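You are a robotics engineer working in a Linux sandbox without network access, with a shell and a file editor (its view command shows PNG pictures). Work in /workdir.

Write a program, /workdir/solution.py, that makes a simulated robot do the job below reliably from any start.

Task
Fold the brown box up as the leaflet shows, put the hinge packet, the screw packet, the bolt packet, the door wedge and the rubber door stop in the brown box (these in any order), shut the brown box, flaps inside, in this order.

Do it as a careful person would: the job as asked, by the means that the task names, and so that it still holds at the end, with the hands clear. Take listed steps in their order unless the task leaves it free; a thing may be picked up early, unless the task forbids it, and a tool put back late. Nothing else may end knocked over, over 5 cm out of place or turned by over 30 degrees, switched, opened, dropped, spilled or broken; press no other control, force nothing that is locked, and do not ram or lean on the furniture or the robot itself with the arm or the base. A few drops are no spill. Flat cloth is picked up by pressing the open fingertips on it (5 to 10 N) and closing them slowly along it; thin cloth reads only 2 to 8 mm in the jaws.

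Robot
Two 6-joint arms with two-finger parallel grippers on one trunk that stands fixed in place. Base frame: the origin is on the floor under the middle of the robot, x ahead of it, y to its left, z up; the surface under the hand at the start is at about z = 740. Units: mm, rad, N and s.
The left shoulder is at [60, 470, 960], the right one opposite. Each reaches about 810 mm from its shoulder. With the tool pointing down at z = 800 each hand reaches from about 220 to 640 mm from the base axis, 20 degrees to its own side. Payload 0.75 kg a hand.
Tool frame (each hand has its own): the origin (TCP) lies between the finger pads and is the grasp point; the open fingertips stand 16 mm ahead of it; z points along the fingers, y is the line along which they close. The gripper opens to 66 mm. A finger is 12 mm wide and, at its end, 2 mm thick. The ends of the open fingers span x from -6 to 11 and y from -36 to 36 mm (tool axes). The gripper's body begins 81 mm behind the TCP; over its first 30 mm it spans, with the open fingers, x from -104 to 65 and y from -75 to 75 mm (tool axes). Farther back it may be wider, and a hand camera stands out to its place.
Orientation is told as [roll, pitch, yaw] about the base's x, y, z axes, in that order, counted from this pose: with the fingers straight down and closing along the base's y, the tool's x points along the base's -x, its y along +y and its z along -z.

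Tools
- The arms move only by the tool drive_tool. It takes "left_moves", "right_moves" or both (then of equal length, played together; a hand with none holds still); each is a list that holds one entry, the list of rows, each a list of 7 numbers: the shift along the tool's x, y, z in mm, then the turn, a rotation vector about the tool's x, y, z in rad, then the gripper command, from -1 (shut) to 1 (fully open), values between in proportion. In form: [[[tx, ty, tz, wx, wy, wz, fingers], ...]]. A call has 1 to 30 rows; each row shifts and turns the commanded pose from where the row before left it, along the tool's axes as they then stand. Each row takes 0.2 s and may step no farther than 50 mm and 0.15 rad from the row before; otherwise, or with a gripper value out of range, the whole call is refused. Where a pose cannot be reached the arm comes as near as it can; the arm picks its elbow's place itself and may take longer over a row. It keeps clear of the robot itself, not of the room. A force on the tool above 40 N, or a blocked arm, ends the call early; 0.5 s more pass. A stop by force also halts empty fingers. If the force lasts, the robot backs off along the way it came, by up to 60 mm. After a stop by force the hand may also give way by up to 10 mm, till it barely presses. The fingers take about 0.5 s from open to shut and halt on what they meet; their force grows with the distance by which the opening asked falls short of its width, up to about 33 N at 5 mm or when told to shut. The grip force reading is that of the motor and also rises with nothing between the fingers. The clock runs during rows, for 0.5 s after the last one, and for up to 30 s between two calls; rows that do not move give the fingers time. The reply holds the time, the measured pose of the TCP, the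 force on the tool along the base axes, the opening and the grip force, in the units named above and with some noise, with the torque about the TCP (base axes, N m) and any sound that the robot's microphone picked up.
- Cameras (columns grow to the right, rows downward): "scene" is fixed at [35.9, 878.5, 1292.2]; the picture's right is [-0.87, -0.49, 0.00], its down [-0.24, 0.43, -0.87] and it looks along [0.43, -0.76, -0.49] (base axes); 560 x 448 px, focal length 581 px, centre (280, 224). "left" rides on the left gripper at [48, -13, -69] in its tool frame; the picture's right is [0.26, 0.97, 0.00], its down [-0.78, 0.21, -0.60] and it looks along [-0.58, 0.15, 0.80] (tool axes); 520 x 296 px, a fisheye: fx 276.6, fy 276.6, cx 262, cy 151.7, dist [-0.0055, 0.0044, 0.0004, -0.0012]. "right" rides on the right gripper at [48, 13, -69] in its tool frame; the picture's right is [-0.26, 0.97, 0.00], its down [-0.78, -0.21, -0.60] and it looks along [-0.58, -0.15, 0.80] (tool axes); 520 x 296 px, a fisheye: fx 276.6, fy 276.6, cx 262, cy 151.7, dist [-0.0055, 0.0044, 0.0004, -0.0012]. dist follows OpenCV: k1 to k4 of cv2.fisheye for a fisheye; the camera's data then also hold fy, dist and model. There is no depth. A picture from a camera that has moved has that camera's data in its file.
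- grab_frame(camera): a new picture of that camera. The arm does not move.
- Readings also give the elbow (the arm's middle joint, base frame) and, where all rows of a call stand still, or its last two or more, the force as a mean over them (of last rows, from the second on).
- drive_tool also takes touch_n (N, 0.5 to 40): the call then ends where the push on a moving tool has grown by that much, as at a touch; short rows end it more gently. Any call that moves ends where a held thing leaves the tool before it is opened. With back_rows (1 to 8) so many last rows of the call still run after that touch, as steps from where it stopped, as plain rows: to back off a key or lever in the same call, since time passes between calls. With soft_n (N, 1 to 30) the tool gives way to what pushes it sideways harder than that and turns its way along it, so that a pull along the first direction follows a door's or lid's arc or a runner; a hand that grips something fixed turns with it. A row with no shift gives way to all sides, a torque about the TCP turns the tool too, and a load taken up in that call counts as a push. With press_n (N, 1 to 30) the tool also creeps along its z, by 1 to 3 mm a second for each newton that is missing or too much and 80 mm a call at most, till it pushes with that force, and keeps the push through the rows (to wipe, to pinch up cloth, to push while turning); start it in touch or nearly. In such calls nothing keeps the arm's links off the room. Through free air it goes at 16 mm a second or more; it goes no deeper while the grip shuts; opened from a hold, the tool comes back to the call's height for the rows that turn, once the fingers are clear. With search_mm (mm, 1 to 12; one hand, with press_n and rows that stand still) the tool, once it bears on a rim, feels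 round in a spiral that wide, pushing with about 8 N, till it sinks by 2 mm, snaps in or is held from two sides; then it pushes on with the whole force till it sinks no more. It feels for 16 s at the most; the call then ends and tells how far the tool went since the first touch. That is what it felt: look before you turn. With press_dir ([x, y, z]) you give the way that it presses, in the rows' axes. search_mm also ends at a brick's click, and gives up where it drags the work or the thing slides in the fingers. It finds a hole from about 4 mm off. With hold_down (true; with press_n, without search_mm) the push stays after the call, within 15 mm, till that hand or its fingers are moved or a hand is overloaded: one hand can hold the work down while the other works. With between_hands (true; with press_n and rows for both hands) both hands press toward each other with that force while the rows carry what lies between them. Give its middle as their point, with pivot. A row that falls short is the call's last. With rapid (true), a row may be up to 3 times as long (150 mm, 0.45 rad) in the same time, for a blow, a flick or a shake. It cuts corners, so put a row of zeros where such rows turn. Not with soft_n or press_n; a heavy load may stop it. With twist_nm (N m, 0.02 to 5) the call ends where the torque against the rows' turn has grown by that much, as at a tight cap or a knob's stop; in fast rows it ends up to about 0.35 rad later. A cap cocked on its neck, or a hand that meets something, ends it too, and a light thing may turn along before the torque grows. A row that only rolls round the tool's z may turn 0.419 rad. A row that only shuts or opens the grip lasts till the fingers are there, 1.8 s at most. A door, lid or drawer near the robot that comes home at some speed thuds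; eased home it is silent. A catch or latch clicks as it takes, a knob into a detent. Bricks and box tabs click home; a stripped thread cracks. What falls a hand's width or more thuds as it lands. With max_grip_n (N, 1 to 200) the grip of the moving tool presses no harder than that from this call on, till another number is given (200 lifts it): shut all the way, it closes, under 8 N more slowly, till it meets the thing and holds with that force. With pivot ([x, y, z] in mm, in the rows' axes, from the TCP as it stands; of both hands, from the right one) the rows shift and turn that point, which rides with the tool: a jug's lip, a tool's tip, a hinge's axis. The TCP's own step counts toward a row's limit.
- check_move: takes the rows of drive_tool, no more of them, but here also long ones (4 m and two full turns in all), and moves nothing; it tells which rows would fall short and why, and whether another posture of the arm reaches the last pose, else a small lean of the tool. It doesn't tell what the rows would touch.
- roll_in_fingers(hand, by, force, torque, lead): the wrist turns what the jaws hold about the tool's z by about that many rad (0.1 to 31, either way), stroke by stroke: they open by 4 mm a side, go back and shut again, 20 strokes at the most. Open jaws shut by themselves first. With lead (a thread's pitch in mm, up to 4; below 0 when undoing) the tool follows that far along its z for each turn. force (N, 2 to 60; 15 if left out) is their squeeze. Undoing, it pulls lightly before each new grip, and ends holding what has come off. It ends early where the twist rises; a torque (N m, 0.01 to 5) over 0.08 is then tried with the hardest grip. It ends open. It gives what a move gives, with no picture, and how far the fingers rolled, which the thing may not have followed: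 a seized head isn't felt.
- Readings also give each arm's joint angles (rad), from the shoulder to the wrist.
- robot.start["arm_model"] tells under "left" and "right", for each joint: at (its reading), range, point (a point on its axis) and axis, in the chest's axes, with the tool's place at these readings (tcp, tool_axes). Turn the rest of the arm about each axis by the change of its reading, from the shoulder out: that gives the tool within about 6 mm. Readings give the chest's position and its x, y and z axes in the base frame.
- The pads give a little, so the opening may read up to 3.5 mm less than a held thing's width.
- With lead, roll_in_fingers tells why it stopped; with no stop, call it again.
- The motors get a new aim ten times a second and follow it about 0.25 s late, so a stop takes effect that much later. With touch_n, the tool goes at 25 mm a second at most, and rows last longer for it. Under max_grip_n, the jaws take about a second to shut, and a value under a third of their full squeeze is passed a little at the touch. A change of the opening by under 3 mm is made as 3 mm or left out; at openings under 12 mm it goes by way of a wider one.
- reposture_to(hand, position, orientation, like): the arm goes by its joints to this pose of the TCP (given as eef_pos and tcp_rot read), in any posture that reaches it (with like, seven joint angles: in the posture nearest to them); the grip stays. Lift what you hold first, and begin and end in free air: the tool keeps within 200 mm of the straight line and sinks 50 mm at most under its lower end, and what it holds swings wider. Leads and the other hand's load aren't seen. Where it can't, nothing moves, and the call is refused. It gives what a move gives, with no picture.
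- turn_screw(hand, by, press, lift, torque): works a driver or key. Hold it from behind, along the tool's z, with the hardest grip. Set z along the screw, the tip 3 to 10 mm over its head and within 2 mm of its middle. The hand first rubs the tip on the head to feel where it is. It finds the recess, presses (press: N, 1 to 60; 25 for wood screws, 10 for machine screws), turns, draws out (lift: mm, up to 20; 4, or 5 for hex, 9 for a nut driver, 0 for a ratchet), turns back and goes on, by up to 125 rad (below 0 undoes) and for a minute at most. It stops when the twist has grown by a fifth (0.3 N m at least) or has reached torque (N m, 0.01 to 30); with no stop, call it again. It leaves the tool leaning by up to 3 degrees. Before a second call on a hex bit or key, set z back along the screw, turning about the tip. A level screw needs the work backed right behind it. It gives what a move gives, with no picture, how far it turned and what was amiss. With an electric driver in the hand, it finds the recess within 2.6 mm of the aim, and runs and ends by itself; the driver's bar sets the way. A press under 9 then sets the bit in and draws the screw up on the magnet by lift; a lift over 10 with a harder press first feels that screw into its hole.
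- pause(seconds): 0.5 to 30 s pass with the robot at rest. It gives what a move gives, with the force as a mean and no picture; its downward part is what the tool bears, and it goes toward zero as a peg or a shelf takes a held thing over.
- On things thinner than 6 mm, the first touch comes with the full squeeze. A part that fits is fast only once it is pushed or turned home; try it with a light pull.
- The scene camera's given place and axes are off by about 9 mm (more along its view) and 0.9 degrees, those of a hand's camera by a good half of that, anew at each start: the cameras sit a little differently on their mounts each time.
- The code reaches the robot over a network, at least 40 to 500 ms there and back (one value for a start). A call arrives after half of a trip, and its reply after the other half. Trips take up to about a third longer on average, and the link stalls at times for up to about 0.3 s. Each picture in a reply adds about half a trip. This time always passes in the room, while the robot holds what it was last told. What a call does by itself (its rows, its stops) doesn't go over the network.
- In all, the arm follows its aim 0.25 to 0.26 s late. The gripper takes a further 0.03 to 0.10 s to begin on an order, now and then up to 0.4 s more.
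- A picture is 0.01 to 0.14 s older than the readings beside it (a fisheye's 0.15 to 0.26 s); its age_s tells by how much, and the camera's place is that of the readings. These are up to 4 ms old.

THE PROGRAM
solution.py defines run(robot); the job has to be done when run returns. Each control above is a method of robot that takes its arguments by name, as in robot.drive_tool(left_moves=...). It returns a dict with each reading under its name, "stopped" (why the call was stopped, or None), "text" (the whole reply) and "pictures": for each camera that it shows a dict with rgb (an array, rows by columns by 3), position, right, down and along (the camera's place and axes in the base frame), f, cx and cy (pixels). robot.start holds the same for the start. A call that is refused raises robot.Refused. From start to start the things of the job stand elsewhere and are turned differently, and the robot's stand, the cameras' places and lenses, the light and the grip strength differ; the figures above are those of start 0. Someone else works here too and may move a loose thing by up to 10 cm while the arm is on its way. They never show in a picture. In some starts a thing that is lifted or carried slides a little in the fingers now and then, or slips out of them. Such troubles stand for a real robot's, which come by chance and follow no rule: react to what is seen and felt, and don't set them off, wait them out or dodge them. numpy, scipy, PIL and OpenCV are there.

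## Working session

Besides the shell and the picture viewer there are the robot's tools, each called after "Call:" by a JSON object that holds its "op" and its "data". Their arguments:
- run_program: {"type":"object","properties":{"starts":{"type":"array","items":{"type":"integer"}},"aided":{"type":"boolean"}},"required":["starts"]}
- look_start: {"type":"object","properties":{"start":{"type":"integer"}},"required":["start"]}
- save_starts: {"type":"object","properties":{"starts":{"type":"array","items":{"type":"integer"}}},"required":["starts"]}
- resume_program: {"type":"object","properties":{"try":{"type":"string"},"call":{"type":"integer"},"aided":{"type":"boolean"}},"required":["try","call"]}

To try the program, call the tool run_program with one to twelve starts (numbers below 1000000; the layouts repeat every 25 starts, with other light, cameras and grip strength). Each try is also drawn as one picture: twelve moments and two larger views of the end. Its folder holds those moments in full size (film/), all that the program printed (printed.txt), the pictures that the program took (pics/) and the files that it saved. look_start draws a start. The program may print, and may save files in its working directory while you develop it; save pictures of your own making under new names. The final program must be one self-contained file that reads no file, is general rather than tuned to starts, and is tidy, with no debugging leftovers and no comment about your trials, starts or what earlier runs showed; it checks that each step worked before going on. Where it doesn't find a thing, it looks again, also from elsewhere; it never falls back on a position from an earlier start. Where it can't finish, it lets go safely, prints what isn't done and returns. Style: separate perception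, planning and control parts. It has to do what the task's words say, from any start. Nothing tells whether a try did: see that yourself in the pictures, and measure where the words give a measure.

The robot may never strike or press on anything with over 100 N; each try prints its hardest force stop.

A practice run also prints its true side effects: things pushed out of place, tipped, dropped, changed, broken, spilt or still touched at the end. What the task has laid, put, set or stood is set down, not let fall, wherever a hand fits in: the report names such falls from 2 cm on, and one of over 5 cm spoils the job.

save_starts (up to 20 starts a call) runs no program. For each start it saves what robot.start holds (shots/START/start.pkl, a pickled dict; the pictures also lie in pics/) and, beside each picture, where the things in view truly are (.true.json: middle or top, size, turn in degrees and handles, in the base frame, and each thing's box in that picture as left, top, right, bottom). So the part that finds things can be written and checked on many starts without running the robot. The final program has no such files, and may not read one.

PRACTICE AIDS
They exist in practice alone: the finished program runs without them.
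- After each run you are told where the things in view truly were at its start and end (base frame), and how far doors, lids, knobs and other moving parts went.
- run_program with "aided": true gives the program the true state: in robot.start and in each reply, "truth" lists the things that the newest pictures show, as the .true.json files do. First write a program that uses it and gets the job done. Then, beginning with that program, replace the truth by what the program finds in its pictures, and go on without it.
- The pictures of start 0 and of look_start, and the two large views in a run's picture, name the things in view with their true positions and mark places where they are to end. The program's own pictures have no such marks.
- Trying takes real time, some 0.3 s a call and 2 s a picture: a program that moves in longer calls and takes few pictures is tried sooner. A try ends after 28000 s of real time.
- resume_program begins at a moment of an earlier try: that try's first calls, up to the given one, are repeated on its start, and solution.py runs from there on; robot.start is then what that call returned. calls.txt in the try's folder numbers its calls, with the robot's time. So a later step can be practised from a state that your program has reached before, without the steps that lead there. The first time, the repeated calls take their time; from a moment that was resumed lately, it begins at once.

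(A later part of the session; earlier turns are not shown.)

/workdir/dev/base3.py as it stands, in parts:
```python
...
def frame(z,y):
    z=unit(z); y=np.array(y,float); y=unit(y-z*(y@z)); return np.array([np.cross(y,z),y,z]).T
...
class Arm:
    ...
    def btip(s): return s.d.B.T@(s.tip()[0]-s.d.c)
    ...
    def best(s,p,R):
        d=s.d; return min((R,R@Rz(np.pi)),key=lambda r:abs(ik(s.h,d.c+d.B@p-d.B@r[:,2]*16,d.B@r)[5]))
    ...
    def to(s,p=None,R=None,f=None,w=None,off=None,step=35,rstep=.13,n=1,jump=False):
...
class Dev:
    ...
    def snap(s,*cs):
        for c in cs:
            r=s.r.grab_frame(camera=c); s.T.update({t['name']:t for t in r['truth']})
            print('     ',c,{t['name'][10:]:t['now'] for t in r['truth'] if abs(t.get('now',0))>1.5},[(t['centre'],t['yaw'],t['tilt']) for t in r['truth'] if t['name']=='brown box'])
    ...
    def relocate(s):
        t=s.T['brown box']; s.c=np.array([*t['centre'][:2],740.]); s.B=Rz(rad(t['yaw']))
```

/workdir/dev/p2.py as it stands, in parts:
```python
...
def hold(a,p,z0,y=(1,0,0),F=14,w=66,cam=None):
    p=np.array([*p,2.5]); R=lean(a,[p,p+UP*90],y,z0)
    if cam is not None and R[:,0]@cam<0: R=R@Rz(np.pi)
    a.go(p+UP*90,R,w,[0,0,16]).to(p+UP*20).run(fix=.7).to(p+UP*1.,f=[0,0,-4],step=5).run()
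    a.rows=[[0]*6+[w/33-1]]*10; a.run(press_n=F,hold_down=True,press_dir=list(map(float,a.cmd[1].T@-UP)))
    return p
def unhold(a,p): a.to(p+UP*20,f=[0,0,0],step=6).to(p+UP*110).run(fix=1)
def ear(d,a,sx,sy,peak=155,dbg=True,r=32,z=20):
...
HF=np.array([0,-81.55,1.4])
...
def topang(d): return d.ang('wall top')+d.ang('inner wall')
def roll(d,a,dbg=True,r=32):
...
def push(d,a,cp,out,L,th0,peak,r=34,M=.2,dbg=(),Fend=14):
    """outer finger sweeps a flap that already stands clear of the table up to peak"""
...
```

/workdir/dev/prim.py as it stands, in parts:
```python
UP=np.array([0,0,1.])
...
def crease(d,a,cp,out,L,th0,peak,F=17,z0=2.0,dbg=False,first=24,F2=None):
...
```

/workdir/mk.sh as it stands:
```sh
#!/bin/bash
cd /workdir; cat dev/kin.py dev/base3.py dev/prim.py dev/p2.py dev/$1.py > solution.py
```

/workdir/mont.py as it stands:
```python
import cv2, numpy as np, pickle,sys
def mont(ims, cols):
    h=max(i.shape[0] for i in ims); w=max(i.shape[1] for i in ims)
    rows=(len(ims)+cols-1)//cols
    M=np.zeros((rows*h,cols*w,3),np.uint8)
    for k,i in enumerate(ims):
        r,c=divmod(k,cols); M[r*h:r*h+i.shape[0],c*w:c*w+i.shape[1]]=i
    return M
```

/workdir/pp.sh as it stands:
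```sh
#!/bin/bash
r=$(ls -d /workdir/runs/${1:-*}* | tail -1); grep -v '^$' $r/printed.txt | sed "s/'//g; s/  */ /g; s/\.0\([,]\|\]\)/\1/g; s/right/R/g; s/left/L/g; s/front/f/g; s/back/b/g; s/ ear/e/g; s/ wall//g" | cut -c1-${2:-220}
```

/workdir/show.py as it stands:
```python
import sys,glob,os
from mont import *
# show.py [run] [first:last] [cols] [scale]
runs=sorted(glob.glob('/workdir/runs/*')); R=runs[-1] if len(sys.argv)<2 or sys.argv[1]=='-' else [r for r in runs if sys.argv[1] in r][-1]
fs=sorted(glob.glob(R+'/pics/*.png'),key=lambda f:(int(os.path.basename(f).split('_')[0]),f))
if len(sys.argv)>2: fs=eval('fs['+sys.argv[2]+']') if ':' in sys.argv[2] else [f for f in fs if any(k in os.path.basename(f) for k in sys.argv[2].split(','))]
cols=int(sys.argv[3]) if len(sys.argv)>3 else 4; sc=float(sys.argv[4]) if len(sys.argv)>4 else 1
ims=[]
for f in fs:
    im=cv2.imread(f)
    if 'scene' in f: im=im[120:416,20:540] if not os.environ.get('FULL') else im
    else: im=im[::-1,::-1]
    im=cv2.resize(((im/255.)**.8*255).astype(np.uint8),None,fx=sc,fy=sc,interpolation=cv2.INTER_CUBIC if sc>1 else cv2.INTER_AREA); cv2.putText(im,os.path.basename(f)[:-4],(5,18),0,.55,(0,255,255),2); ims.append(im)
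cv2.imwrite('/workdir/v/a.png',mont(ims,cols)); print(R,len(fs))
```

Call:
{"op": "resume_program", "data": {"try": "034_start12", "call": 100, "aided": true}}

```text
start 12: the program ran to its end; ended at 390 s after 93 calls; force stops 0; side effects: none; picture: runs/037_start12/film.png
truly, at the start (base frame, mm): brown box middle [431.0, 67.0, 741.0], turned -178.0 degrees; hinge packet middle [657.0, 339.0, 749.0], turned -101.0 degrees; brown box inside top [431.0, 65.0, 743.0], turned -178.0 degrees; screw packet middle [329.0, 320.0, 750.0], turned 136.0 degrees; bolt packet middle [414.0, 432.0, 749.0], turned 146.0 degrees; door wedge middle [525.0, -393.0, 750.0], turned -71.0 degrees; rubber door stop middle [370.0, -334.0, 750.0], turned -156.0 degrees; brown box right back ear middle [305.0, -43.0, 741.0], turned to 0.0 degrees (shut 90.0, open 0.0); brown box right lid wing middle [319.0, -147.0, 741.0], turned to 0.0 degrees (shut 90.0, open 0.0); brown box back wall middle [436.0, -38.0, 741.0], turned to -0.0 degrees (shut 90.0, open 0.0); brown box wall top middle [426.0, 200.0, 741.0], turned to -0.0 degrees (shut 90.0, open 0.0); brown box front wall middle [427.0, 173.0, 741.0], turned to -0.0 degrees (shut 90.0, open 0.0); brown box inner wall middle [425.0, 227.0, 741.0], turned to -0.0 degrees (shut 90.0, open 0.0); brown box lid middle [439.0, -139.0, 741.0], turned to 0.0 degrees (shut 90.0, open 0.0); brown box right front ear middle [297.0, 169.0, 741.0], turned to -0.0 degrees (shut 90.0, open 0.0); brown box right side middle [301.0, 62.0, 741.0], turned to 0.0 degrees (shut 90.0, open 0.0)
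truly, at the end (base frame, mm): brown box middle [407.0, 20.0, 741.0], turned 178.0 degrees; hinge packet middle [657.0, 339.0, 749.0], turned -101.0 degrees; brown box inside top [407.0, 19.0, 743.0], turned 178.0 degrees; screw packet middle [329.0, 320.0, 750.0], turned 136.0 degrees; bolt packet middle [414.0, 432.0, 749.0], turned 146.0 degrees; door wedge middle [525.0, -393.0, 750.0], turned -71.0 degrees; rubber door stop middle [369.0, -366.0, 750.0], turned -158.0 degrees; brown box inner wall middle [410.0, 120.0, 804.0], turned to 62.8 degrees (shut 90.0, open 0.0); brown box wall top middle [410.0, 134.0, 782.0], turned to 14.2 degrees (shut 90.0, open 0.0); brown box front wall middle [409.0, 117.0, 760.0], turned to 51.2 degrees (shut 90.0, open 0.0); brown box right front ear middle [329.0, 105.0, 769.0], turned to 82.2 degrees (shut 90.0, open 0.0); brown box left front ear middle [490.0, 101.0, 769.0], turned to 82.0 degrees (shut 90.0, open 0.0); brown box right back ear middle [322.0, -62.0, 768.0], turned to 76.3 degrees (shut 90.0, open 0.0); brown box left back ear middle [488.0, -67.0, 768.0], turned to 75.8 degrees (shut 90.0, open 0.0); brown box back wall middle [404.0, -85.0, 741.0], turned to 0.0 degrees (shut 90.0, open 0.0); brown box right side middle [298.0, 23.0, 766.0], turned to 83.6 degrees (shut 90.0, open 0.0)
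truly, parts that move: brown box right back ear turns from 90 (shut) to 0 (open) degrees: 0 at the start, -12.9 to 143.5 on the way, 76.3 at the end; brown box right lid wing turns from 90 (shut) to 0 (open) degrees: 0 at the start, 0 to 0.5 on the way, 0.4 at the end; brown box back wall turns from 90 (shut) to 0 (open) degrees: -0 at the start, -1.4 to 0.2 on the way, 0 at the end; brown box wall top turns from 90 (shut) to 0 (open) degrees: -0 at the start, -0 to 32.4 on the way, 14.2 at the end; brown box front wall turns from 90 (shut) to 0 (open) degrees: -0 at the start, -0.2 to 92.9 on the way, 51.2 at the end; brown box inner wall turns from 90 (shut) to 0 (open) degrees: -0 at the start, -0 to 112.4 on the way, 62.8 at the end; brown box lid turns from 90 (shut) to 0 (open) degrees: 0 at the start, 0 to 1.6 on the way, 0 at the end; brown box right front ear turns from 90 (shut) to 0 (open) degrees: -0 at the start, -12.7 to 147.4 on the way, 82.2 at the end
2.5] at [-0.1 26.1 99.7] F [-0.6  0.8 -3.4] w 65.5 0.1
      scene {'inner wall': 62.8, 'wall top': 14.2, 'front wall': 51.2, 'right front ear': 82.2, 'left front ear': 82.0, 'right back ear': 76.3, 'left back ear': 75.8, 'right side': 83.6} [([407.0, 20.0, 741.0], 178.0, 0)]
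      right {'inner wall': 62.8, 'wall top': 14.2, 'front wall': 51.2, 'right front ear': 82.2, 'left front ear': 82.0, 'right back ear': 76.3, 'left back ear': 75.8, 'right side': 83.6} [([407.0, 20.0, 741.0], 178.0, 0)]
```

```bash
cd /workdir && ./pp.sh | grep -E "\{|STOP|stop|Err"
```

```text
 L {L side: 83.3, L fe: -3, L be: -3.5, R be: -12.9} [([394, 73, 742], -175, 0)]
 L {R be: -12.9, L side: 83.3, L be: -3.5, L fe: -3.0} [([397, 77, 742], -175, 0)]
 L {L side: 143.6, L fe: -13.9, L be: -14.1, R be: -12.9} [([396, 77, 741], -174, 0)]
 L {L side: 84.5, L fe: -4, R be: -12.9, L be: -4.5} [([396, 78, 742], -174, 0)]
 scene {R fe: 147.4, lid: 1.6, R side: 87.8, R be: -12.9, L be: -4.5} [([397, 80, 743], -174, 0)]
 scene {R fe: 78.2, R be: -12.9, R side: 87.3, L be: -4.5} [([397, 80, 742], -174, 0)]
 scene {L fe: 148.3, L side: 87.3, R be: -12.9, L be: -4.4} [([399, 81, 741], -175, 0)]
 scene {L fe: 78.7, R be: -12.9, L side: 84.7, L be: -4.4} [([399, 81, 742], -175, 0)]
 scene {L fe: 78.7, L side: 84.7, L be: -4.4, R be: -12.9} [([399, 80, 742], -175, 0)]
 L {R side: 87.3, R fe: 78.1, R be: -12.9, L be: -4.4} [([400, -15, 742], -179, 0)]
 R {R fe: 78.1, L fe: 78.6, L be: -4.4, R side: 87.3, L side: 84.7} [([402, -18, 742], -179, 0)]
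 scene {R be: 143.5, R side: 84.7, R fe: 78.1, L fe: 78.6, L side: 84.7} [([405, -21, 741], -178, 0)]
 scene {R be: 76.7, R fe: 78.1, L fe: 78.6, R side: 87.5, L side: 84.7} [([405, -21, 742], -178, 0)]
 scene {L be: 143.4, L side: 83.9, R fe: 78.1, L fe: 78.6, R side: 87.5} [([405, -24, 742], -179, 1)]
 scene {L be: 76.2, R fe: 78.1, L fe: 78.6, L side: 84.9, R side: 87.5} [([407, -23, 741], -178, 0)]
 scene {R fe: 78.1, L fe: 78.6, R side: 87.5, L side: 84.9} [([407, -23, 742], -178, 0)]
 L {R fe: 78.1, L fe: 78.6, R side: 87.5, L side: 84.9} [([407, -23, 742], -178, 0)]
 L {R side: 87.6, R fe: 78, R be: 76.6} [([399, 30, 742], 180, 0)]
 L {inner: 8.7, top: 5.1, R fe: 77.9, L fe: 78.4, R side: 87.4} [([402, 21, 742], 179, 0)]
 L {inner: 19.5, top: 5.6, R fe: 77.9, L fe: 78.4, R side: 87.4} [([402, 18, 742], 179, 0)]
 L {R be: 76.3, L be: 75.8, L side: 84.7, R side: 87.4, inner: 19.5, L fe: 78.4, R fe: 77.9} [([404, 21, 741], 179, 0)]
 L {inner: 19.5, top: 5.8, R be: 76.3, L be: 75.8, R side: 87.4, L side: 84.7, R fe: 77.8} [([404, 22, 741], 179, 0)]
 L {inner: 33.9, top: 15.6, f: 90.8, L be: 75.8, R be: 76.3, R fe: 92.4, L fe: 92.2, L side: 80.4} [([407, 21, 741], 178, 0)]
 L {inner: 39.2, top: 18.6, f: 91.7, L be: 75.8, R be: 76.3, R fe: 100.2, L fe: 98.8, L side: 80.2} [([407, 21, 741], 178, 0)]
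 L {wall top: 32.4, inner: 47.1, f: 92.9, L fe: 106.5, R fe: 108.1, L be: 75.8, R be: 76.3, L side: 80.1} [([407, 21, 741], 178, 0)]
 L {wall top: 31.9, inner: 60, f: 92, L fe: 100.1, R fe: 102.4, L be: 75.8, R be: 76.3, L side: 80.5} [([407, 21, 741], 178, 0)]
 L {wall top: 28.9, inner: 70.3, f: 91.7, L fe: 99, R fe: 100.8, L be: 75.8, R be: 76.3, L side: 81.5} [([407, 21, 741], 178, 0)]
 L {wall top: 14.5, inner: 112.2, f: 90.6, L fe: 91.1, R fe: 91.4, L be: 75.8, R be: 76.3, L side: 83.5} [([407, 21, 741], 178, 0)]
 scene {wall top: 14.5, inner: 112.4, f: 90.6, L fe: 91.1, R fe: 91.3, L be: 75.8, R be: 76.3, L side: 83.5} [([407, 21, 741], 178, 0)]
 L {inner: 62.8, top: 14.2, L be: 75.8, R be: 76.3, f: 51.4, L side: 83.3, R side: 83.6, R fe: 82.3} [([408, 21, 741], 178, 0)]
 scene {inner: 62.8, top: 14.2, L be: 75.8, R be: 76.3, f: 51.4, L side: 83.3, R side: 83.6, R fe: 82.3} [([408, 21, 741], 178, 0)]
 scene {inner: 62.8, top: 14.2, f: 51.2, R fe: 82.2, L fe: 82, R be: 76.3, L be: 75.8, R side: 83.6} [([407, 20, 741], 178, 0)]
 R {inner: 62.8, top: 14.2, f: 51.2, R fe: 82.2, L fe: 82, R be: 76.3, L be: 75.8, R side: 83.6} [([407, 20, 741], 178, 0)]
```

```bash
cd /workdir && sed -n 101,116p runs/037*/calls.txt | tr '\n' ';'; ./pp.sh | sed -n 1,22p | cut -c1-130
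```

```text
101 194.3 s grab_frame;102 195.3 s drive_tool;103 201.7 s drive_tool;104 203.2 s drive_tool;105 205.9 s drive_tool;106 206.1 s grab_frame;107 207.2 s drive_tool;108 212.2 s drive_tool;109 212.4 s grab_frame;110 215.8 s drive_tool;111 216.0 s grab_frame;112 222.3 s drive_tool;113 224.8 s drive_tool;114 230.0 s drive_tool;115 230.2 s grab_frame;116 234.0 s drive_tool; L {L side: 83.3, L fe: -3, L be: -3.5, R be: -12.9} [([394, 73, 742], -175, 0)]
l t 195.3 [-87. -18.5 115.8] at [-88.2 -17.5 127. ] F [-0.7 1.5 -2.9] w 65.8 0.1
r t 195.3 [ -0.1 123. 130.9] at [ -2.2 121. 138.6] F [-1.3 -1.4 -2.9] w 66.0 0.0
r t 201.7 [ -0. 150. 22.5] at [ 1.5 150.7 29.1] F [-1.3 -1.7 1.3] w 66.0 0.1
r t 203.2 [ -0. 150. 3.5] at [ 3.6 151. 6.6] F [ 7.8 5.4 12.2] w 65.5 0.0
r t 205.9 [ -0. 150. 3.5] at [ 2.5 149.9 6.5] F [ 7.8 5.8 14.4] w 65.5 0.0
 L {R be: -12.9, L side: 83.3, L be: -3.5, L fe: -3.0} [([397, 77, 742], -175, 0)]
push [-106.5 -30. 1.4] tilt 0
l t 207.2 [-125.8 -30. 62.8] at [-127.4 -29. 69. ] F [-1.6 1.2 2.2] w 65.8 0.0
l t 212.2 [-69.4 -30. 16.4] at [-75.1 -29.8 23. ] F [-8.5 2.3 16.2] w 66.0 1.1
 L {L side: 143.6, L fe: -13.9, L be: -14.1, R be: -12.9} [([396, 77, 741], -174, 0)]
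l t 215.8 [-116.5 -30. 101.4] at [-116.8 -31. 94.6] F [-0.9 0.3 -3.9] w 65.8 0.1
 L {L side: 84.5, L fe: -4, R be: -12.9, L be: -4.5} [([396, 78, 742], -174, 0)]
l t 222.3 [ 116.6 -110.2 75. ] at [ 114.8 -107.8 77.8] F [-0.5 0.4 2.6] w 65.8 0.1
l t 224.8 [ 106.5 -110.2 20. ] at [ 106.7 -111.5 19.9] F [ 4.7 -6. 5.2] w 1.8 28.5
l t 230.0 [ 91.5 -49.9 20. ] at [ 87.5 -46.1 22.4] F [ 1.2 -2.7 1. ] w 2.3 27.7
 scene {R fe: 147.4, lid: 1.6, R side: 87.8, R be: -12.9, L be: -4.5} [([397, 80, 743], -174, 0)]
l t 234.0 [ 74.7 -81. 100. ] at [ 72.9 -83. 97.4] F [-0.1 -0.3 -4.1] w 39.8 0.0
 scene {R fe: 78.2, R be: -12.9, R side: 87.3, L be: -4.5} [([397, 80, 742], -174, 0)]
l t 238.0 [-116.5 -110.2 75. ] at [-114.7 -109.6 75.2] F [0.8 0.4 2.1] w 66.0 0.0
l t 240.5 [-106.5 -110.2 20. ] at [-108.6 -111. 20.9] F [-6.8 4.4 1. ] w 1.8 28.3
l t 245.6 [-91.5 -49.9 20. ] at [-91.5 -49.6 21.6] F [ 7.9 -8.1 4.3] w 2.3 27.8
```

```bash
cd /workdir && cat > dev/e21.py <<'EOF'
def run(robot):
    d=Dev(robot,(396,78),-174); a=d.L; b=d.R; d.snap('left')
    a.to(a.btip()+UP*25).run(fix=1)
    push(d,a,[-106.55,-30,0],[-1,0,0],48.2,84,168,r=42,Fend=18); d.relocate()
    ear(d,a,1,-1,168,False,r=38,z=33); d.relocate(); ear(d,a,-1,-1,168,False,r=38,z=33)
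    b.to(b.btip()+UP*25,f=[0,0,0],step=6).to(b.btip()+UP*110).run(fix=1); d.snap('scene'); d.relocate()
    for k in range(2):
        crease(d,a,[0,-132,0],[0,-1,0],49,topang(d)*.95,130,first=38); d.relocate()
    a.to(a.btip()+[0,-70,50]).run()
    p=hold(b,(0,35),[0,-.6,-1],F=16,cam=[0,-1,0]); d.snap('left'); d.relocate()
    roll(d,a)
    unhold(b,p); d.snap('scene','right')
    print('\n'*2000)
EOF
./mk.sh e21
```

```text
(no output)
```

Call:
{"op": "resume_program", "data": {"try": "037_start12", "call": 111, "aided": true}}

```text
start 12: the program ran to its end; ended at 335 s after 62 calls; force stops 0; side effects: none; picture: runs/038_start12/film.png
truly, at the start (base frame, mm): brown box middle [431.0, 67.0, 741.0], turned -178.0 degrees; hinge packet middle [657.0, 339.0, 749.0], turned -101.0 degrees; brown box inside top [431.0, 65.0, 743.0], turned -178.0 degrees; screw packet middle [329.0, 320.0, 750.0], turned 136.0 degrees; bolt packet middle [414.0, 432.0, 749.0], turned 146.0 degrees; door wedge middle [525.0, -393.0, 750.0], turned -71.0 degrees; rubber door stop middle [370.0, -334.0, 750.0], turned -156.0 degrees; brown box right back ear middle [305.0, -43.0, 741.0], turned to 0.0 degrees (shut 90.0, open 0.0); brown box right lid wing middle [319.0, -147.0, 741.0], turned to 0.0 degrees (shut 90.0, open 0.0); brown box back wall middle [436.0, -38.0, 741.0], turned to -0.0 degrees (shut 90.0, open 0.0); brown box wall top middle [426.0, 200.0, 741.0], turned to -0.0 degrees (shut 90.0, open 0.0); brown box front wall middle [427.0, 173.0, 741.0], turned to -0.0 degrees (shut 90.0, open 0.0); brown box inner wall middle [425.0, 227.0, 741.0], turned to -0.0 degrees (shut 90.0, open 0.0); brown box lid middle [439.0, -139.0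, 741.0], turned to 0.0 degrees (shut 90.0, open 0.0); brown box right front ear middle [297.0, 169.0, 741.0], turned to -0.0 degrees (shut 90.0, open 0.0); brown box right side middle [301.0, 62.0, 741.0], turned to 0.0 degrees (shut 90.0, open 0.0)
truly, at the end (base frame, mm): brown box middle [414.0, 77.0, 741.0], turned -177.0 degrees; hinge packet middle [657.0, 339.0, 749.0], turned -101.0 degrees; brown box inside top [414.0, 76.0, 743.0], turned -177.0 degrees; screw packet middle [329.0, 320.0, 750.0], turned 136.0 degrees; bolt packet middle [414.0, 432.0, 749.0], turned 146.0 degrees; door wedge middle [525.0, -393.0, 750.0], turned -71.0 degrees; rubber door stop middle [370.0, -334.0, 750.0], turned -156.0 degrees; brown box inner wall middle [409.0, 170.0, 802.0], turned to 30.9 degrees (shut 90.0, open 0.0); brown box wall top middle [408.0, 188.0, 782.0], turned to 53.2 degrees (shut 90.0, open 0.0); brown box front wall middle [408.0, 174.0, 760.0], turned to 51.0 degrees (shut 90.0, open 0.0); brown box right front ear middle [331.0, 152.0, 767.0], turned to 88.0 degrees (shut 90.0, open 0.0); brown box back wall middle [420.0, -28.0, 741.0], turned to 0.0 degrees (shut 90.0, open 0.0); brown box left front ear middle [488.0, 161.0, 767.0], turned to 88.4 degrees (shut 90.0, open 0.0); brown box right side middle [306.0, 71.0, 766.0], turned to 87.3 degrees (shut 90.0, open 0.0); brown box left side middle [522.0, 83.0, 766.0], turned to 86.7 degrees (shut 90.0, open 0.0); brown box right back ear middle [306.0, -34.0, 765.0], turned to -12.8 degrees (shut 90.0, open 0.0)
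truly, parts that move: brown box right back ear turns from 90 (shut) to 0 (open) degrees: 0 at the start, -12.9 to 0 on the way, -12.8 at the end; brown box right lid wing turns from 90 (shut) to 0 (open) degrees: 0 at the start, 0 to 0.5 on the way, 0.4 at the end; brown box back wall turns from 90 (shut) to 0 (open) degrees: -0 at the start, -1.8 to 0.2 on the way, 0 at the end; brown box wall top turns from 90 (shut) to 0 (open) degrees: -0 at the start, -0 to 97.1 on the way, 53.2 at the end; brown box front wall turns from 90 (shut) to 0 (open) degrees: -0 at the start, -0.2 to 90.6 on the way, 51 at the end; brown box inner wall turns from 90 (shut) to 0 (open) degrees: -0 at the start, -0 to 60.7 on the way, 30.9 at the end; brown box lid turns from 90 (shut) to 0 (open) degrees: 0 at the start, 0 to 1.4 on the way, -0 at the end; brown box right front ear turns from 90 (shut) to 0 (open) degrees: -0 at the start, -12.7 to 162.6 on the way, 88 at the end
  112.5] at [-0.9 33.6 97.2] F [-1.1 -0.6 -2.7] w 66.0 0.1
      scene {'inner wall': 30.9, 'wall top': 53.2, 'front wall': 51.0, 'right front ear': 88.0, 'left front ear': 88.4, 'right side': 87.3, 'left side': 86.7, 'right back ear': -12.8} [([414.0, 77.0, 741.0], -177.0, 0)]
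      right {'inner wall': 30.9, 'wall top': 53.2, 'front wall': 51.0, 'right front ear': 88.0, 'left front ear': 88.4, 'right side': 87.3, 'left side': 86.7, 'right back ear': -12.8} [([414.0, 77.0, 741.0], -177.0, 0)]
```

```bash
cd /workdir && ./pp.sh | grep -E "\{|STOP|stop|Err"
```

```text
 L {L side: 84.5, L fe: -4, R be: -12.9, L be: -4.5} [([396, 78, 741], -174, 0)]
 L {L side: 146.6, L fe: -20.6, L be: -20.7, R be: -12.9} [([396, 78, 741], -174, 0)]
 L {L side: 86.4, L fe: -9.6, R be: -12.9, L be: -9.8} [([396, 78, 742], -174, 0)]
 scene {R fe: 162.6, R side: 88.2, b: -1.8, R be: -12.9, L be: -9.7} [([398, 80, 742], -175, 0)]
 scene {R fe: 87.9, R be: -12.9, L be: -9.7, R side: 87.3} [([398, 80, 742], -175, 0)]
 scene {L fe: 162.5, L side: 87.8, R be: -12.8, L be: -9.7} [([400, 80, 741], -175, 0)]
 scene {L fe: 88.4, R be: -12.8, L be: -9.7, L side: 86.7} [([400, 80, 742], -175, 0)]
 scene {L fe: 88.4, L side: 86.6, R be: -12.8, L be: -9.7} [([399, 77, 742], -175, 0)]
 L {inner: 6.7, top: 6.3, R fe: 87.8, L fe: 88.3, R be: -12.8, L be: -9.7} [([402, 72, 742], -176, 0)]
 L {inner: 17, top: 6.9, R fe: 87.7, L fe: 88.3, R be: -12.8, L be: -9.7} [([403, 69, 742], -176, 0)]
 L {R side: 87.1, L side: 86.5, R be: -12.8, L be: -9.7, inner: 17, R fe: 87.7, L fe: 88.2} [([409, 77, 741], -176, 0)]
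 L {inner: 15.8, top: 6.2, R side: 87.1, L side: 86.5, R be: -12.8, L be: -9.7, R fe: 87.7} [([410, 78, 741], -176, 0)]
 L {inner: 33.4, top: 20, f: 90.5, R fe: 90.1, L fe: 90.1, R side: 87, L side: 86.5, R be: -12.8} [([413, 76, 741], -177, 0)]
 L {inner: 36.8, top: 21.9, f: 90.6, R fe: 90.1, L fe: 90.1, R side: 87, L side: 86.5, R be: -12.8} [([413, 76, 741], -177, 0)]
 L {wall top: 38.9, inner: 42, f: 90.6, R fe: 90.9, L fe: 91.4, R side: 87, L side: 86.5, R be: -12.8} [([413, 76, 741], -177, 0)]
 L {wall top: 59.9, inner: 41.9, f: 90.6, R fe: 91.8, L fe: 93.1, R side: 87.4, L side: 86.5, R be: -12.8} [([413, 76, 741], -177, 0)]
 L {wall top: 86.5, inner: 42.6, f: 89.2, R fe: 91.1, L fe: 91.7, R side: 88.8, L side: 88.8, R be: -12.8} [([413, 76, 741], -177, 0)]
 L {wall top: 97.1, inner: 60.7, f: 89.5, R fe: 89.6, L fe: 89.6, R side: 90, L side: 90.1, R be: -12.8} [([413, 76, 741], -177, 0)]
 scene {wall top: 97.1, inner: 60.7, f: 89.5, L fe: 89.6, R side: 90, L side: 90.1, R be: -12.8, L be: -9.7} [([413, 76, 741], -177, 0)]
 L {inner: 30.9, top: 53.3, f: 51.2, R side: 87.3, R fe: 88, L side: 86.7, R be: -12.8, L fe: 88.4} [([413, 77, 741], -177, 0)]
 scene {inner: 30.9, top: 53.3, f: 51.2, R side: 87.3, R fe: 88, L side: 86.7, R be: -12.8, L fe: 88.4} [([413, 77, 741], -177, 0)]
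 scene {inner: 30.9, top: 53.2, f: 51, R fe: 88, L fe: 88.4, R side: 87.3, L side: 86.7, R be: -12.8} [([414, 77, 741], -177, 0)]
 R {inner: 30.9, top: 53.2, f: 51, R fe: 88, L fe: 88.4, R side: 87.3, L side: 86.7, R be: -12.8} [([414, 77, 741], -177, 0)]
```

```bash
cd /workdir && ./pp.sh | tail -24 | grep -v "{" | cut -c1-200; tail -22 runs/038*/calls.txt | tr '\n' ';'; python3 show.py 038 -8:-2 3 0.9
```

```text
r t 309.3 [-0. 35. 3.5] at [-1.2 29.9 5.9] F [ 4.3 4.2 15.3] w 66.0 0.0
l t 312.2 [ -0. -195. 28.] at [ -0.2 -194.5 24.9] F [-1.2 -1.2 2. ] w 29.7 0.1
l t 314.7 [ -0. -172. 3.] at [ 0.6 -175. 2.4] F [ 6.7 -8.1 5.4] w 0.0 0.1
l t 319.8 [ -0. -50.8 75. ] at [ -0.6 -52.8 73.3] F [ 4.8 -8.9 2.3] w 65.3 0.0
l t 321.1 [ -0. -47.8 70.3] at [ -0.7 -50.9 70.8] F [ 3.6 -7. 3.8] w 65.5 0.1
l t 322.7 [ -0. -43. 56.5] at [ -0.6 -46.6 57.9] F [ 4.6 -8.2 5.6] w 54.7 0.1
l t 324.2 [ 0. -43.9 42.2] at [ -0.9 -43.3 45.5] F [ 1.6 -3. 6.5] w 42.6 0.1
l t 326.1 [ 0. -53.4 26. ] at [ -1.1 -48.7 31.3] F [-1.4 2.1 6.6] w 32.2 0.4
l t 329.1 [ -0. -69.6 17.4] at [ -1.8 -63.5 26.8] F [ 0.8 0. 14.3] w 16.8 27.9
l t 331.6 [ 0. -49.6 107.4] at [ 2.5 -49.9 104.8] F [ 0.2 -0.1 -2.9] w 49.9 0.0
r t 334.2 [ -0. 35. 112.5] at [-0.9 33.6 97.2] F [-1.1 -0.6 -2.7] w 66.0 0.1
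152 312.2 s drive_tool;153 314.7 s drive_tool;154 314.9 s grab_frame;155 319.8 s drive_tool;156 320.0 s grab_frame;157 321.1 s drive_tool;158 321.3 s grab_frame;159 322.7 s drive_tool;160 322.9 s grab_frame;161 324.2 s drive_tool;162 324.4 s grab_frame;163 326.1 s drive_tool;164 326.3 s grab_frame;165 329.1 s drive_tool;166 329.3 s grab_frame;167 329.6 s grab_frame;168 331.6 s drive_tool;169 331.7 s grab_frame;170 332.0 s grab_frame;171 334.2 s drive_tool;172 334.4 s grab_frame;173 334.6 s grab_frame;/workdir/runs/038_start12 6
```

View /workdir/v/a.png

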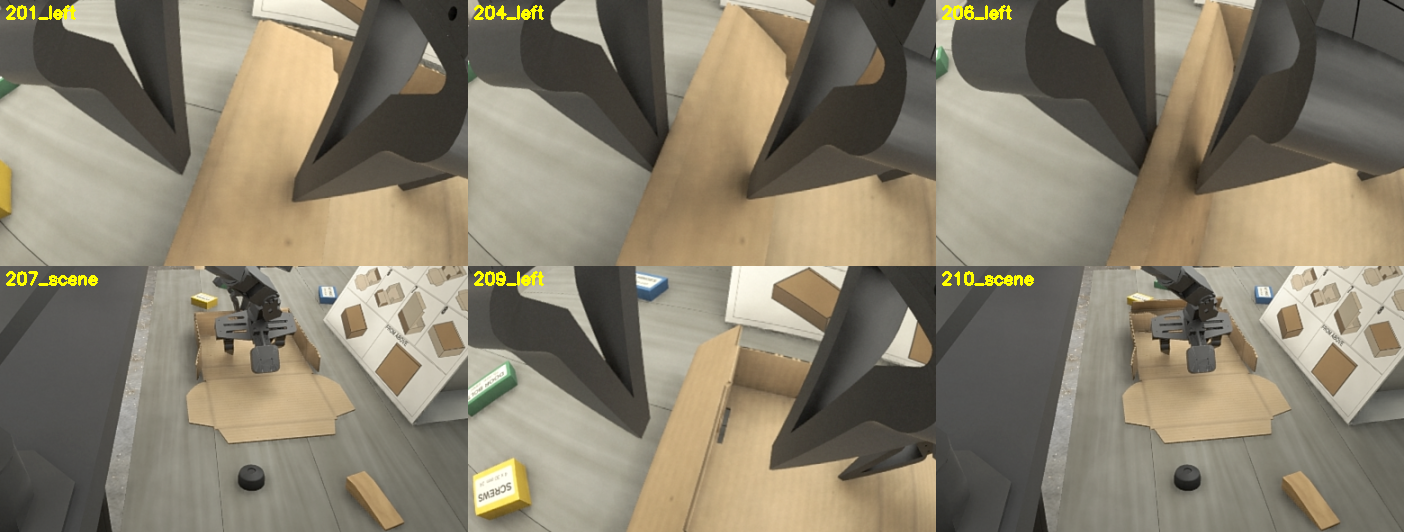

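```bash
cd /workdir && cat > dev/e22.py <<'EOF'
def run(robot):
    d=Dev(robot,(413,76),-177); a=d.L; b=d.R; d.snap('left')
    a.cmd=pickle.load(open('/workdir/runs/038_start12/log.pkl','rb'))[-4][1] if False else CMD
    R=a.best(HF,frame(-UP,[0,1,0])); sg=np.sign(R[1,1]); a.off=np.array([0,0,16.]); a.p=d.c+d.B@[0,-66,26]; a.R=d.B@R; a.w=32
    a.to([0,-69,29],w=25).to(n=2).run('left')
    a.to([0,-72,31],w=18).to(n=2).run('left')
    a.to([0,-75,32],w=12).to(n=2).run('left')
    a.to([0,-77,32],w=0).to(n=3).run('left')
    a.to([0,-77,27],f=[0,0,-10]).to(n=3).run('left')
    a.to([0,-77,27],f=[0,0,0],w=40).to([0,-77,100]).run('left')
    b.to(b.btip()+UP*25,f=[0,0,0],step=6).to(b.btip()+UP*110).run(fix=1); d.snap('scene'); d.relocate()
    print('\n'*2000)
EOF
python3 - <<'EOF'
import pickle,numpy as np
L=pickle.load(open('/workdir/runs/038_start12/log.pkl','rb'))
for l in L[-5:]: print(l[0],l[1][0],l[2][l[0]+'_width'])
c=L[-4][1]
s=open('/workdir/dev/e22.py').read().replace("pickle.load(open('/workdir/runs/038_start12/log.pkl','rb'))[-4][1] if False else CMD","(np.array(%r),np.array(%r))"%(c[0].tolist(),c[1].tolist()))
open('/workdir/dev/e22.py','w').write(s)
EOF
./mk.sh e22
```

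```text
left [402.68444493 137.67384417 795.60435493] 42.6
left [403.63700971 146.45572672 778.43477265] 32.2
left [403.23374803 154.47438893 770.81415088] 16.8
left [407.28345515 146.10363082 872.79456987] 49.9
right [411.60475036  38.34791707 869.50381012] 66.0
```

Call:
{"op": "resume_program", "data": {"try": "038_start12", "call": 164, "aided": true}}

```text
start 12: the program ran to its end; ended at 341 s after 15 calls; force stops 0; side effects: none; picture: runs/039_start12/film.png
truly, at the start (base frame, mm): brown box middle [431.0, 67.0, 741.0], turned -178.0 degrees; hinge packet middle [657.0, 339.0, 749.0], turned -101.0 degrees; brown box inside top [431.0, 65.0, 743.0], turned -178.0 degrees; screw packet middle [329.0, 320.0, 750.0], turned 136.0 degrees; bolt packet middle [414.0, 432.0, 749.0], turned 146.0 degrees; door wedge middle [525.0, -393.0, 750.0], turned -71.0 degrees; rubber door stop middle [370.0, -334.0, 750.0], turned -156.0 degrees; brown box right back ear middle [305.0, -43.0, 741.0], turned to 0.0 degrees (shut 90.0, open 0.0); brown box right lid wing middle [319.0, -147.0, 741.0], turned to 0.0 degrees (shut 90.0, open 0.0); brown box back wall middle [436.0, -38.0, 741.0], turned to -0.0 degrees (shut 90.0, open 0.0); brown box wall top middle [426.0, 200.0, 741.0], turned to -0.0 degrees (shut 90.0, open 0.0); brown box front wall middle [427.0, 173.0, 741.0], turned to -0.0 degrees (shut 90.0, open 0.0); brown box inner wall middle [425.0, 227.0, 741.0], turned to -0.0 degrees (shut 90.0, open 0.0); brown box lid middle [439.0, -139.0, 741.0], turned to 0.0 degrees (shut 90.0, open 0.0); brown box right front ear middle [297.0, 169.0, 741.0], turned to -0.0 degrees (shut 90.0, open 0.0); brown box right side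 middle [301.0, 62.0, 741.0], turned to 0.0 degrees (shut 90.0, open 0.0)
truly, at the end (base frame, mm): brown box middle [411.0, 73.0, 742.0], turned -177.0 degrees; hinge packet middle [657.0, 339.0, 749.0], turned -101.0 degrees; brown box inside top [411.0, 72.0, 743.0], turned -177.0 degrees; screw packet middle [329.0, 320.0, 750.0], turned 136.0 degrees; bolt packet middle [414.0, 432.0, 749.0], turned 146.0 degrees; door wedge middle [525.0, -393.0, 750.0], turned -71.0 degrees; rubber door stop middle [370.0, -334.0, 750.0], turned -156.0 degrees; brown box inner wall middle [405.0, 167.0, 802.0], turned to 28.6 degrees (shut 90.0, open 0.0); brown box wall top middle [404.0, 184.0, 782.0], turned to 56.3 degrees (shut 90.0, open 0.0); brown box front wall middle [405.0, 170.0, 760.0], turned to 50.3 degrees (shut 90.0, open 0.0); brown box back wall middle [417.0, -32.0, 742.0], turned to -0.0 degrees (shut 90.0, open 0.0); brown box left front ear middle [485.0, 157.0, 767.0], turned to 88.4 degrees (shut 90.0, open 0.0); brown box right front ear middle [328.0, 148.0, 767.0], turned to 87.9 degrees (shut 90.0, open 0.0); brown box right side middle [303.0, 67.0, 766.0], turned to 87.2 degrees (shut 90.0, open 0.0); brown box left side middle [519.0, 79.0, 766.0], turned to 86.6 degrees (shut 90.0, open 0.0); brown box right back ear middle [303.0, -38.0, 765.0], turned to -12.8 degrees (shut 90.0, open 0.0)
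truly, parts that move: brown box right back ear turns from 90 (shut) to 0 (open) degrees: 0 at the start, -12.9 to 0 on the way, -12.8 at the end; brown box right lid wing turns from 90 (shut) to 0 (open) degrees: 0 at the start, 0 to 0.4 on the way, 0.4 at the end; brown box back wall turns from 90 (shut) to 0 (open) degrees: -0 at the start, -1.8 to 0.2 on the way, -0 at the end; brown box wall top turns from 90 (shut) to 0 (open) degrees: -0 at the start, -0 to 97.7 on the way, 56.3 at the end; brown box front wall turns from 90 (shut) to 0 (open) degrees: -0 at the start, -0.2 to 90.6 on the way, 50.3 at the end; brown box inner wall turns from 90 (shut) to 0 (open) degrees: -0 at the start, -0 to 60.9 on the way, 28.6 at the end; brown box lid turns from 90 (shut) to 0 (open) degrees: 0 at the start, 0 to 1.4 on the way, -0 at the end; brown box right front ear turns from 90 (shut) to 0 (open) degrees: -0 at the start, -12.7 to 162.6 on the way, 87.9 at the end
all': 28.6, 'wall top': 56.4, 'front wall': 50.8, 'right side': 87.3, 'right front ear': 88.0, 'left front ear': 88.4, 'left side': 86.7, 'right back ear': -12.8} [([414.0, 78.0, 741.0], -177.0, 0)]
r t 341.1 [  4.5  35.7 116. ] at [ 9.2 41.3 86.7] F [ 0.6  1.1 -3.9] w 66.0 0.0
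      scene {'inner wall': 28.6, 'wall top': 56.3, 'front wall': 50.3, 'left front ear': 88.4, 'right front ear': 87.9, 'right side': 87.2, 'left side': 86.6, 'right back ear': -12.8} [([411.0, 73.0, 742.0], -177.0, 0)]
```

```bash
cd /workdir && ./pp.sh - 260 2>/dev/null | head -0; ./pp.sh "" 260
```

```text
 L {wall top: 87.1, inner: 42.1, f: 89.2, R fe: 91.1, R side: 88.9, L side: 88.8, R be: -12.8, L be: -9.7} [([413, 76, 741], -177, 0)]
l t 328.1 [ -0. -69. 29.] at [ 3.8 -70.2 32. ] F [ 4.4 -3.1 0.1] w 27.1 7.3
 L {wall top: 92.9, inner: 40.8, f: 87.8, R fe: 89.6, R side: 89.4, L side: 89.4, R be: -12.8, L be: -9.7} [([413, 76, 741], -177, 0)]
l t 329.7 [ -0. -72. 31.] at [ 3.5 -70.3 32.1] F [1.1 0. 0.1] w 26.7 7.6
 L {wall top: 93.3, inner: 40.8, f: 88, R fe: 89.8, R side: 89.5, L side: 89.5, R be: -12.8, L be: -9.7} [([413, 77, 741], -177, 0)]
l t 331.8 [ -0. -75. 32.] at [ 3.4 -71.2 32.1] F [-2.6 5.4 0.2] w 25.3 8.2
 L {wall top: 94.8, inner: 41, f: 87.9, R fe: 89.5, R side: 89.7, L side: 89.7, R be: -12.8, L be: -9.7} [([414, 77, 741], -177, 0)]
l t 334.1 [ 0. -77. 32.] at [ 3.3 -71.8 32.1] F [-3.9 5.8 -3.6] w 24.6 7.2
 L {wall top: 95.3, inner: 41.3, f: 88, R fe: 89.5, R side: 89.8, L side: 89.8, R be: -12.8, L be: -9.7} [([414, 77, 741], -177, 0)]
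l t 336.2 [ 0. -77. 27.] at [ 3.2 -74.8 26.5] F [0.1 0.7 9.6] w 17.7 7.4
 L {wall top: 97.6, inner: 60.9, f: 88.7, R fe: 89.5, R side: 90, L side: 90, R be: -12.8, L be: -9.7} [([414, 77, 741], -177, 0)]
l t 338.4 [ 0. -77. 100.] at [ 1.4 -78.7 97.1] F [ 0.2 -0.3 -3.3] w 40.0 0.0
 L {inner: 28.6, top: 56.4, f: 50.8, R side: 87.3, R fe: 88, L fe: 88.4, L side: 86.7, R be: -12.8} [([414, 78, 741], -177, 0)]
r t 341.1 [ 4.5 35.7 116. ] at [ 9.2 41.3 86.7] F [ 0.6 1.1 -3.9] w 66.0 0.0
 scene {inner: 28.6, top: 56.3, f: 50.3, L fe: 88.4, R fe: 87.9, R side: 87.2, L side: 86.6, R be: -12.8} [([411, 73, 742], -177, 0)]
```

```bash
cd /workdir && python3 - <<'EOF'
s=open('/workdir/dev/e22.py').read().split('\n')
i=[k for k,l in enumerate(s) if l.startswith('    a.to([0,-69,29]')][0]
s[i:i+6]='''    a.to([0,-66,16],w=32,f=[0,0,-8],step=4).to(n=2).run('left',max_grip_n=200)
    a.to([0,-67,6],w=30,f=[0,0,-6],step=4).to(n=2).run('left')
    a.to([0,-77,8],w=0,f=[0,0,2],n=6).to(n=3).run('left')
    a.to([0,-77,6],f=[0,0,-10]).to(n=3).run('left')
    a.to([0,-77,8],f=[0,0,0],w=40,n=3).to([0,-77,100]).run('left')'''.split('\n')
open('/workdir/dev/e22.py','w').write('\n'.join(s))
EOF
./mk.sh e22
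```

```text
(no output)
```

Call:
{"op": "resume_program", "data": {"try": "038_start12", "call": 164, "aided": true}}

```text
start 12: the program ran to its end; ended at 332 s after 7 calls; force stops 0; side effects: kit box is still touched; kit box front is still touched; kit box inner is still touched; picture: runs/040_start12/film.png
truly, at the start (base frame, mm): brown box middle [431.0, 67.0, 741.0], turned -178.0 degrees; hinge packet middle [657.0, 339.0, 749.0], turned -101.0 degrees; brown box inside top [431.0, 65.0, 743.0], turned -178.0 degrees; screw packet middle [329.0, 320.0, 750.0], turned 136.0 degrees; bolt packet middle [414.0, 432.0, 749.0], turned 146.0 degrees; door wedge middle [525.0, -393.0, 750.0], turned -71.0 degrees; rubber door stop middle [370.0, -334.0, 750.0], turned -156.0 degrees; brown box right back ear middle [305.0, -43.0, 741.0], turned to 0.0 degrees (shut 90.0, open 0.0); brown box right lid wing middle [319.0, -147.0, 741.0], turned to 0.0 degrees (shut 90.0, open 0.0); brown box back wall middle [436.0, -38.0, 741.0], turned to -0.0 degrees (shut 90.0, open 0.0); brown box wall top middle [426.0, 200.0, 741.0], turned to -0.0 degrees (shut 90.0, open 0.0); brown box front wall middle [427.0, 173.0, 741.0], turned to -0.0 degrees (shut 90.0, open 0.0); brown box inner wall middle [425.0, 227.0, 741.0], turned to -0.0 degrees (shut 90.0, open 0.0); brown box lid middle [439.0, -139.0, 741.0], turned to 0.0 degrees (shut 90.0, open 0.0); brown box right front ear middle [297.0, 169.0, 741.0], turned to -0.0 degrees (shut 90.0, open 0.0); brown box right side middle [301.0, 62.0, 741.0], turned to 0.0 degrees (shut 90.0, open 0.0)
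truly, at the end (base frame, mm): brown box middle [413.0, 76.0, 741.0], turned -177.0 degrees; hinge packet middle [657.0, 339.0, 749.0], turned -101.0 degrees; brown box inside top [413.0, 75.0, 743.0], turned -177.0 degrees; screw packet middle [329.0, 320.0, 750.0], turned 136.0 degrees; bolt packet middle [414.0, 432.0, 749.0], turned 146.0 degrees; door wedge middle [525.0, -393.0, 750.0], turned -71.0 degrees; rubber door stop middle [370.0, -334.0, 750.0], turned -156.0 degrees; brown box inner wall middle [410.0, 141.0, 768.0], turned to 56.4 degrees (shut 90.0, open 0.0); brown box front wall middle [409.0, 158.0, 766.0], turned to 89.2 degrees (shut 90.0, open 0.0); brown box wall top middle [409.0, 155.0, 789.0], turned to 97.0 degrees (shut 90.0, open 0.0); brown box back wall middle [419.0, -29.0, 742.0], turned to 0.1 degrees (shut 90.0, open 0.0); brown box right side middle [307.0, 71.0, 766.0], turned to 90.0 degrees (shut 90.0, open 0.0); brown box left side middle [520.0, 82.0, 766.0], turned to 90.0 degrees (shut 90.0, open 0.0); brown box right back ear middle [306.0, -34.0, 765.0], turned to -12.8 degrees (shut 90.0, open 0.0); brown box left back ear middle [530.0, -22.0, 765.0], turned to -9.7 degrees (shut 90.0, open 0.0); brown box lid middle [424.0, -130.0, 742.0], turned to -0.1 degrees (shut 90.0, open 0.0)
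truly, parts that move: brown box right back ear turns from 90 (shut) to 0 (open) degrees: 0 at the start, -12.8 to 0 on the way, -12.8 at the end; brown box right lid wing turns from 90 (shut) to 0 (open) degrees: 0 at the start, 0 to 0 on the way, 0 at the end; brown box back wall turns from 90 (shut) to 0 (open) degrees: -0 at the start, -0 to 0.1 on the way, 0.1 at the end; brown box wall top turns from 90 (shut) to 0 (open) degrees: -0 at the start, -0 to 97.4 on the way, 97 at the end; brown box front wall turns from 90 (shut) to 0 (open) degrees: -0 at the start, -0 to 89.5 on the way, 89.2 at the end; brown box inner wall turns from 90 (shut) to 0 (open) degrees: -0 at the start, -0 to 56.4 on the way, 56.4 at the end; brown box lid turns from 90 (shut) to 0 (open) degrees: 0 at the start, -0.1 to 0 on the way, -0.1 at the end; brown box right front ear turns from 90 (shut) to 0 (open) degrees: -0 at the start, -0 to -0 on the way, -0 at the end
: 90.0, 'left side': 90.0, 'right back ear': -12.8, 'left back ear': -9.7} [([413.0, 76.0, 741.0], -177.0, 0)]
      right {'inner wall': 56.4, 'front wall': 89.3, 'wall top': 97.0, 'right side': 90.0, 'left side': 90.0, 'right back ear': -12.8, 'left back ear': -9.7} [([413.0, 76.0, 741.0], -177.0, 0)]
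      scene {'inner wall': 56.4, 'front wall': 89.2, 'wall top': 97.0, 'right side': 90.0, 'left side': 90.0, 'right back ear': -12.8, 'left back ear': -9.7} [([413.0, 76.0, 741.0], -177.0, 0)]
```

```bash
cd /workdir && ./pp.sh "" 260
```

```text
 L {wall top: 87.1, inner: 42.1, f: 89.2, R side: 88.9, L side: 88.8, R be: -12.8, L be: -9.7} [([413, 76, 741], -177, 0)]
l t 328.4 [ 0. -66. 16.] at [ 4.2 -66.8 11. ] F [ 1.1 -0.2 6.7] w 32.2 1.1
 L {inner: 51.5, f: 89.5, top: 97.4, R side: 90, L side: 90, R be: -12.8, L be: -9.7} [([413, 76, 741], -177, 0)]
l t 330.9 [ 0. -67. 6.] at [ 4.3 -67.2 1.2] F [-0.3 -1. 1.2] w 29.9 1.6 (stopped in row 5 (L hand), the held thing L the tool; the commanded pose is now the measured one)
STOP stopped in row 5 (L hand): the held thing L the tool; the commanded pose is now the measured one
 L {inner: 56.4, f: 89.3, top: 97.1, R side: 90, L side: 90, R be: -12.8, L be: -9.7} [([413, 76, 741], -177, 0)]
 R {inner: 56.4, f: 89.3, top: 97, R side: 90, L side: 90, R be: -12.8, L be: -9.7} [([413, 76, 741], -177, 0)]
 scene {inner: 56.4, f: 89.2, top: 97, R side: 90, L side: 90, R be: -12.8, L be: -9.7} [([413, 76, 741], -177, 0)]
```

```bash
cd /workdir && cat > dev/e23.py <<'EOF'
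def run(robot):
    d=Dev(robot,(413,76),-177); a=d.L; b=d.R; d.snap('left')
    R=a.best(HF,frame(-UP,[0,1,0])); a.w=30
    a.to([3,-70,7],R,w=26).to([3,-77,8],w=0,f=[0,0,2],n=6).to(n=3).run('left')
    a.to([3,-77,6],f=[0,0,-10]).to(n=3).run('left')
    a.to([3,-77,8],f=[0,0,0],w=40,n=3).to([0,-77,100]).run('left')
    b.to(b.btip()+UP*25,f=[0,0,0],step=6).to(b.btip()+UP*110).run(fix=1); d.snap('scene'); d.relocate()
    print('\n'*2000)
EOF
./mk.sh e23; tail -4 runs/040*/calls.txt
```

```text
168 330.9 s drive_tool
169 331.0 s grab_frame
170 331.2 s grab_frame
171 331.5 s grab_frame
```

Call:
{"op": "resume_program", "data": {"try": "040_start12", "call": 168, "aided": true}}

```text
start 12: the program ran to its end; ended at 342 s after 9 calls; force stops 0; side effects: none; picture: runs/041_start12/film.png
truly, at the start (base frame, mm): brown box middle [431.0, 67.0, 741.0], turned -178.0 degrees; hinge packet middle [657.0, 339.0, 749.0], turned -101.0 degrees; brown box inside top [431.0, 65.0, 743.0], turned -178.0 degrees; screw packet middle [329.0, 320.0, 750.0], turned 136.0 degrees; bolt packet middle [414.0, 432.0, 749.0], turned 146.0 degrees; door wedge middle [525.0, -393.0, 750.0], turned -71.0 degrees; rubber door stop middle [370.0, -334.0, 750.0], turned -156.0 degrees; brown box right back ear middle [305.0, -43.0, 741.0], turned to 0.0 degrees (shut 90.0, open 0.0); brown box right lid wing middle [319.0, -147.0, 741.0], turned to 0.0 degrees (shut 90.0, open 0.0); brown box back wall middle [436.0, -38.0, 741.0], turned to -0.0 degrees (shut 90.0, open 0.0); brown box wall top middle [426.0, 200.0, 741.0], turned to -0.0 degrees (shut 90.0, open 0.0); brown box front wall middle [427.0, 173.0, 741.0], turned to -0.0 degrees (shut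 90.0, open 0.0); brown box inner wall middle [425.0, 227.0, 741.0], turned to -0.0 degrees (shut 90.0, open 0.0); brown box lid middle [439.0, -139.0, 741.0], turned to 0.0 degrees (shut 90.0, open 0.0); brown box right front ear middle [297.0, 169.0, 741.0], turned to -0.0 degrees (shut 90.0, open 0.0); brown box right side middle [301.0, 62.0, 741.0], turned to 0.0 degrees (shut 90.0, open 0.0)
truly, at the end (base frame, mm): brown box middle [411.0, 74.0, 741.0], turned -176.0 degrees; hinge packet middle [657.0, 339.0, 749.0], turned -101.0 degrees; brown box inside top [411.0, 73.0, 743.0], turned -176.0 degrees; screw packet middle [329.0, 320.0, 750.0], turned 136.0 degrees; bolt packet middle [414.0, 432.0, 749.0], turned 146.0 degrees; door wedge middle [525.0, -393.0, 750.0], turned -71.0 degrees; rubber door stop middle [370.0, -334.0, 750.0], turned -156.0 degrees; brown box wall top middle [405.0, 153.0, 790.0], turned to 76.2 degrees (shut 90.0, open 0.0); brown box inner wall middle [406.0, 149.0, 768.0], turned to 102.7 degrees (shut 90.0, open 0.0); brown box front wall middle [405.0, 156.0, 766.0], turned to 89.6 degrees (shut 90.0, open 0.0); brown box back wall middle [417.0, -31.0, 741.0], turned to -0.0 degrees (shut 90.0, open 0.0); brown box right side middle [304.0, 67.0, 766.0], turned to 89.7 degrees (shut 90.0, open 0.0); brown box right back ear middle [305.0, -37.0, 765.0], turned to -12.8 degrees (shut 90.0, open 0.0); brown box left side middle [517.0, 81.0, 766.0], turned to 89.6 degrees (shut 90.0, open 0.0); brown box left back ear middle [528.0, -23.0, 765.0], turned to -9.7 degrees (shut 90.0, open 0.0); brown box lid middle [424.0, -132.0, 741.0], turned to -0.0 degrees (shut 90.0, open 0.0)
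truly, parts that move: brown box right back ear turns from 90 (shut) to 0 (open) degrees: 0 at the start, -12.8 to 0 on the way, -12.8 at the end; brown box right lid wing turns from 90 (shut) to 0 (open) degrees: 0 at the start, 0 to 0 on the way, 0 at the end; brown box back wall turns from 90 (shut) to 0 (open) degrees: -0 at the start, -0 to 0.9 on the way, -0 at the end; brown box wall top turns from 90 (shut) to 0 (open) degrees: -0 at the start, -0 to 97.4 on the way, 76.2 at the end; brown box front wall turns from 90 (shut) to 0 (open) degrees: -0 at the start, -0 to 90 on the way, 89.6 at the end; brown box inner wall turns from 90 (shut) to 0 (open) degrees: -0 at the start, -0 to 109.8 on the way, 102.7 at the end; brown box lid turns from 90 (shut) to 0 (open) degrees: 0 at the start, -0.1 to 0 on the way, -0 at the end; brown box right front ear turns from 90 (shut) to 0 (open) degrees: -0 at the start, -0 to -0 on the way, -0 at the end
F [-0.2  0.1 -3.5] w 40.2 0.1
      left {'wall top': 75.7, 'inner wall': 103.2, 'front wall': 89.6, 'right side': 89.7, 'left side': 89.7, 'right back ear': -12.8, 'left back ear': -9.7} [([413.0, 79.0, 741.0], -177.0, 0)]
r t 341.2 [  4.6  35.  116.1] at [10.1 41.3 85.9] F [ 0.7  0.2 -3.4] w 66.0 0.1
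      scene {'wall top': 76.2, 'inner wall': 102.7, 'front wall': 89.6, 'right side': 89.7, 'right back ear': -12.8, 'left side': 89.6, 'left back ear': -9.7} [([411.0, 74.0, 741.0], -176.0, 0)]
```

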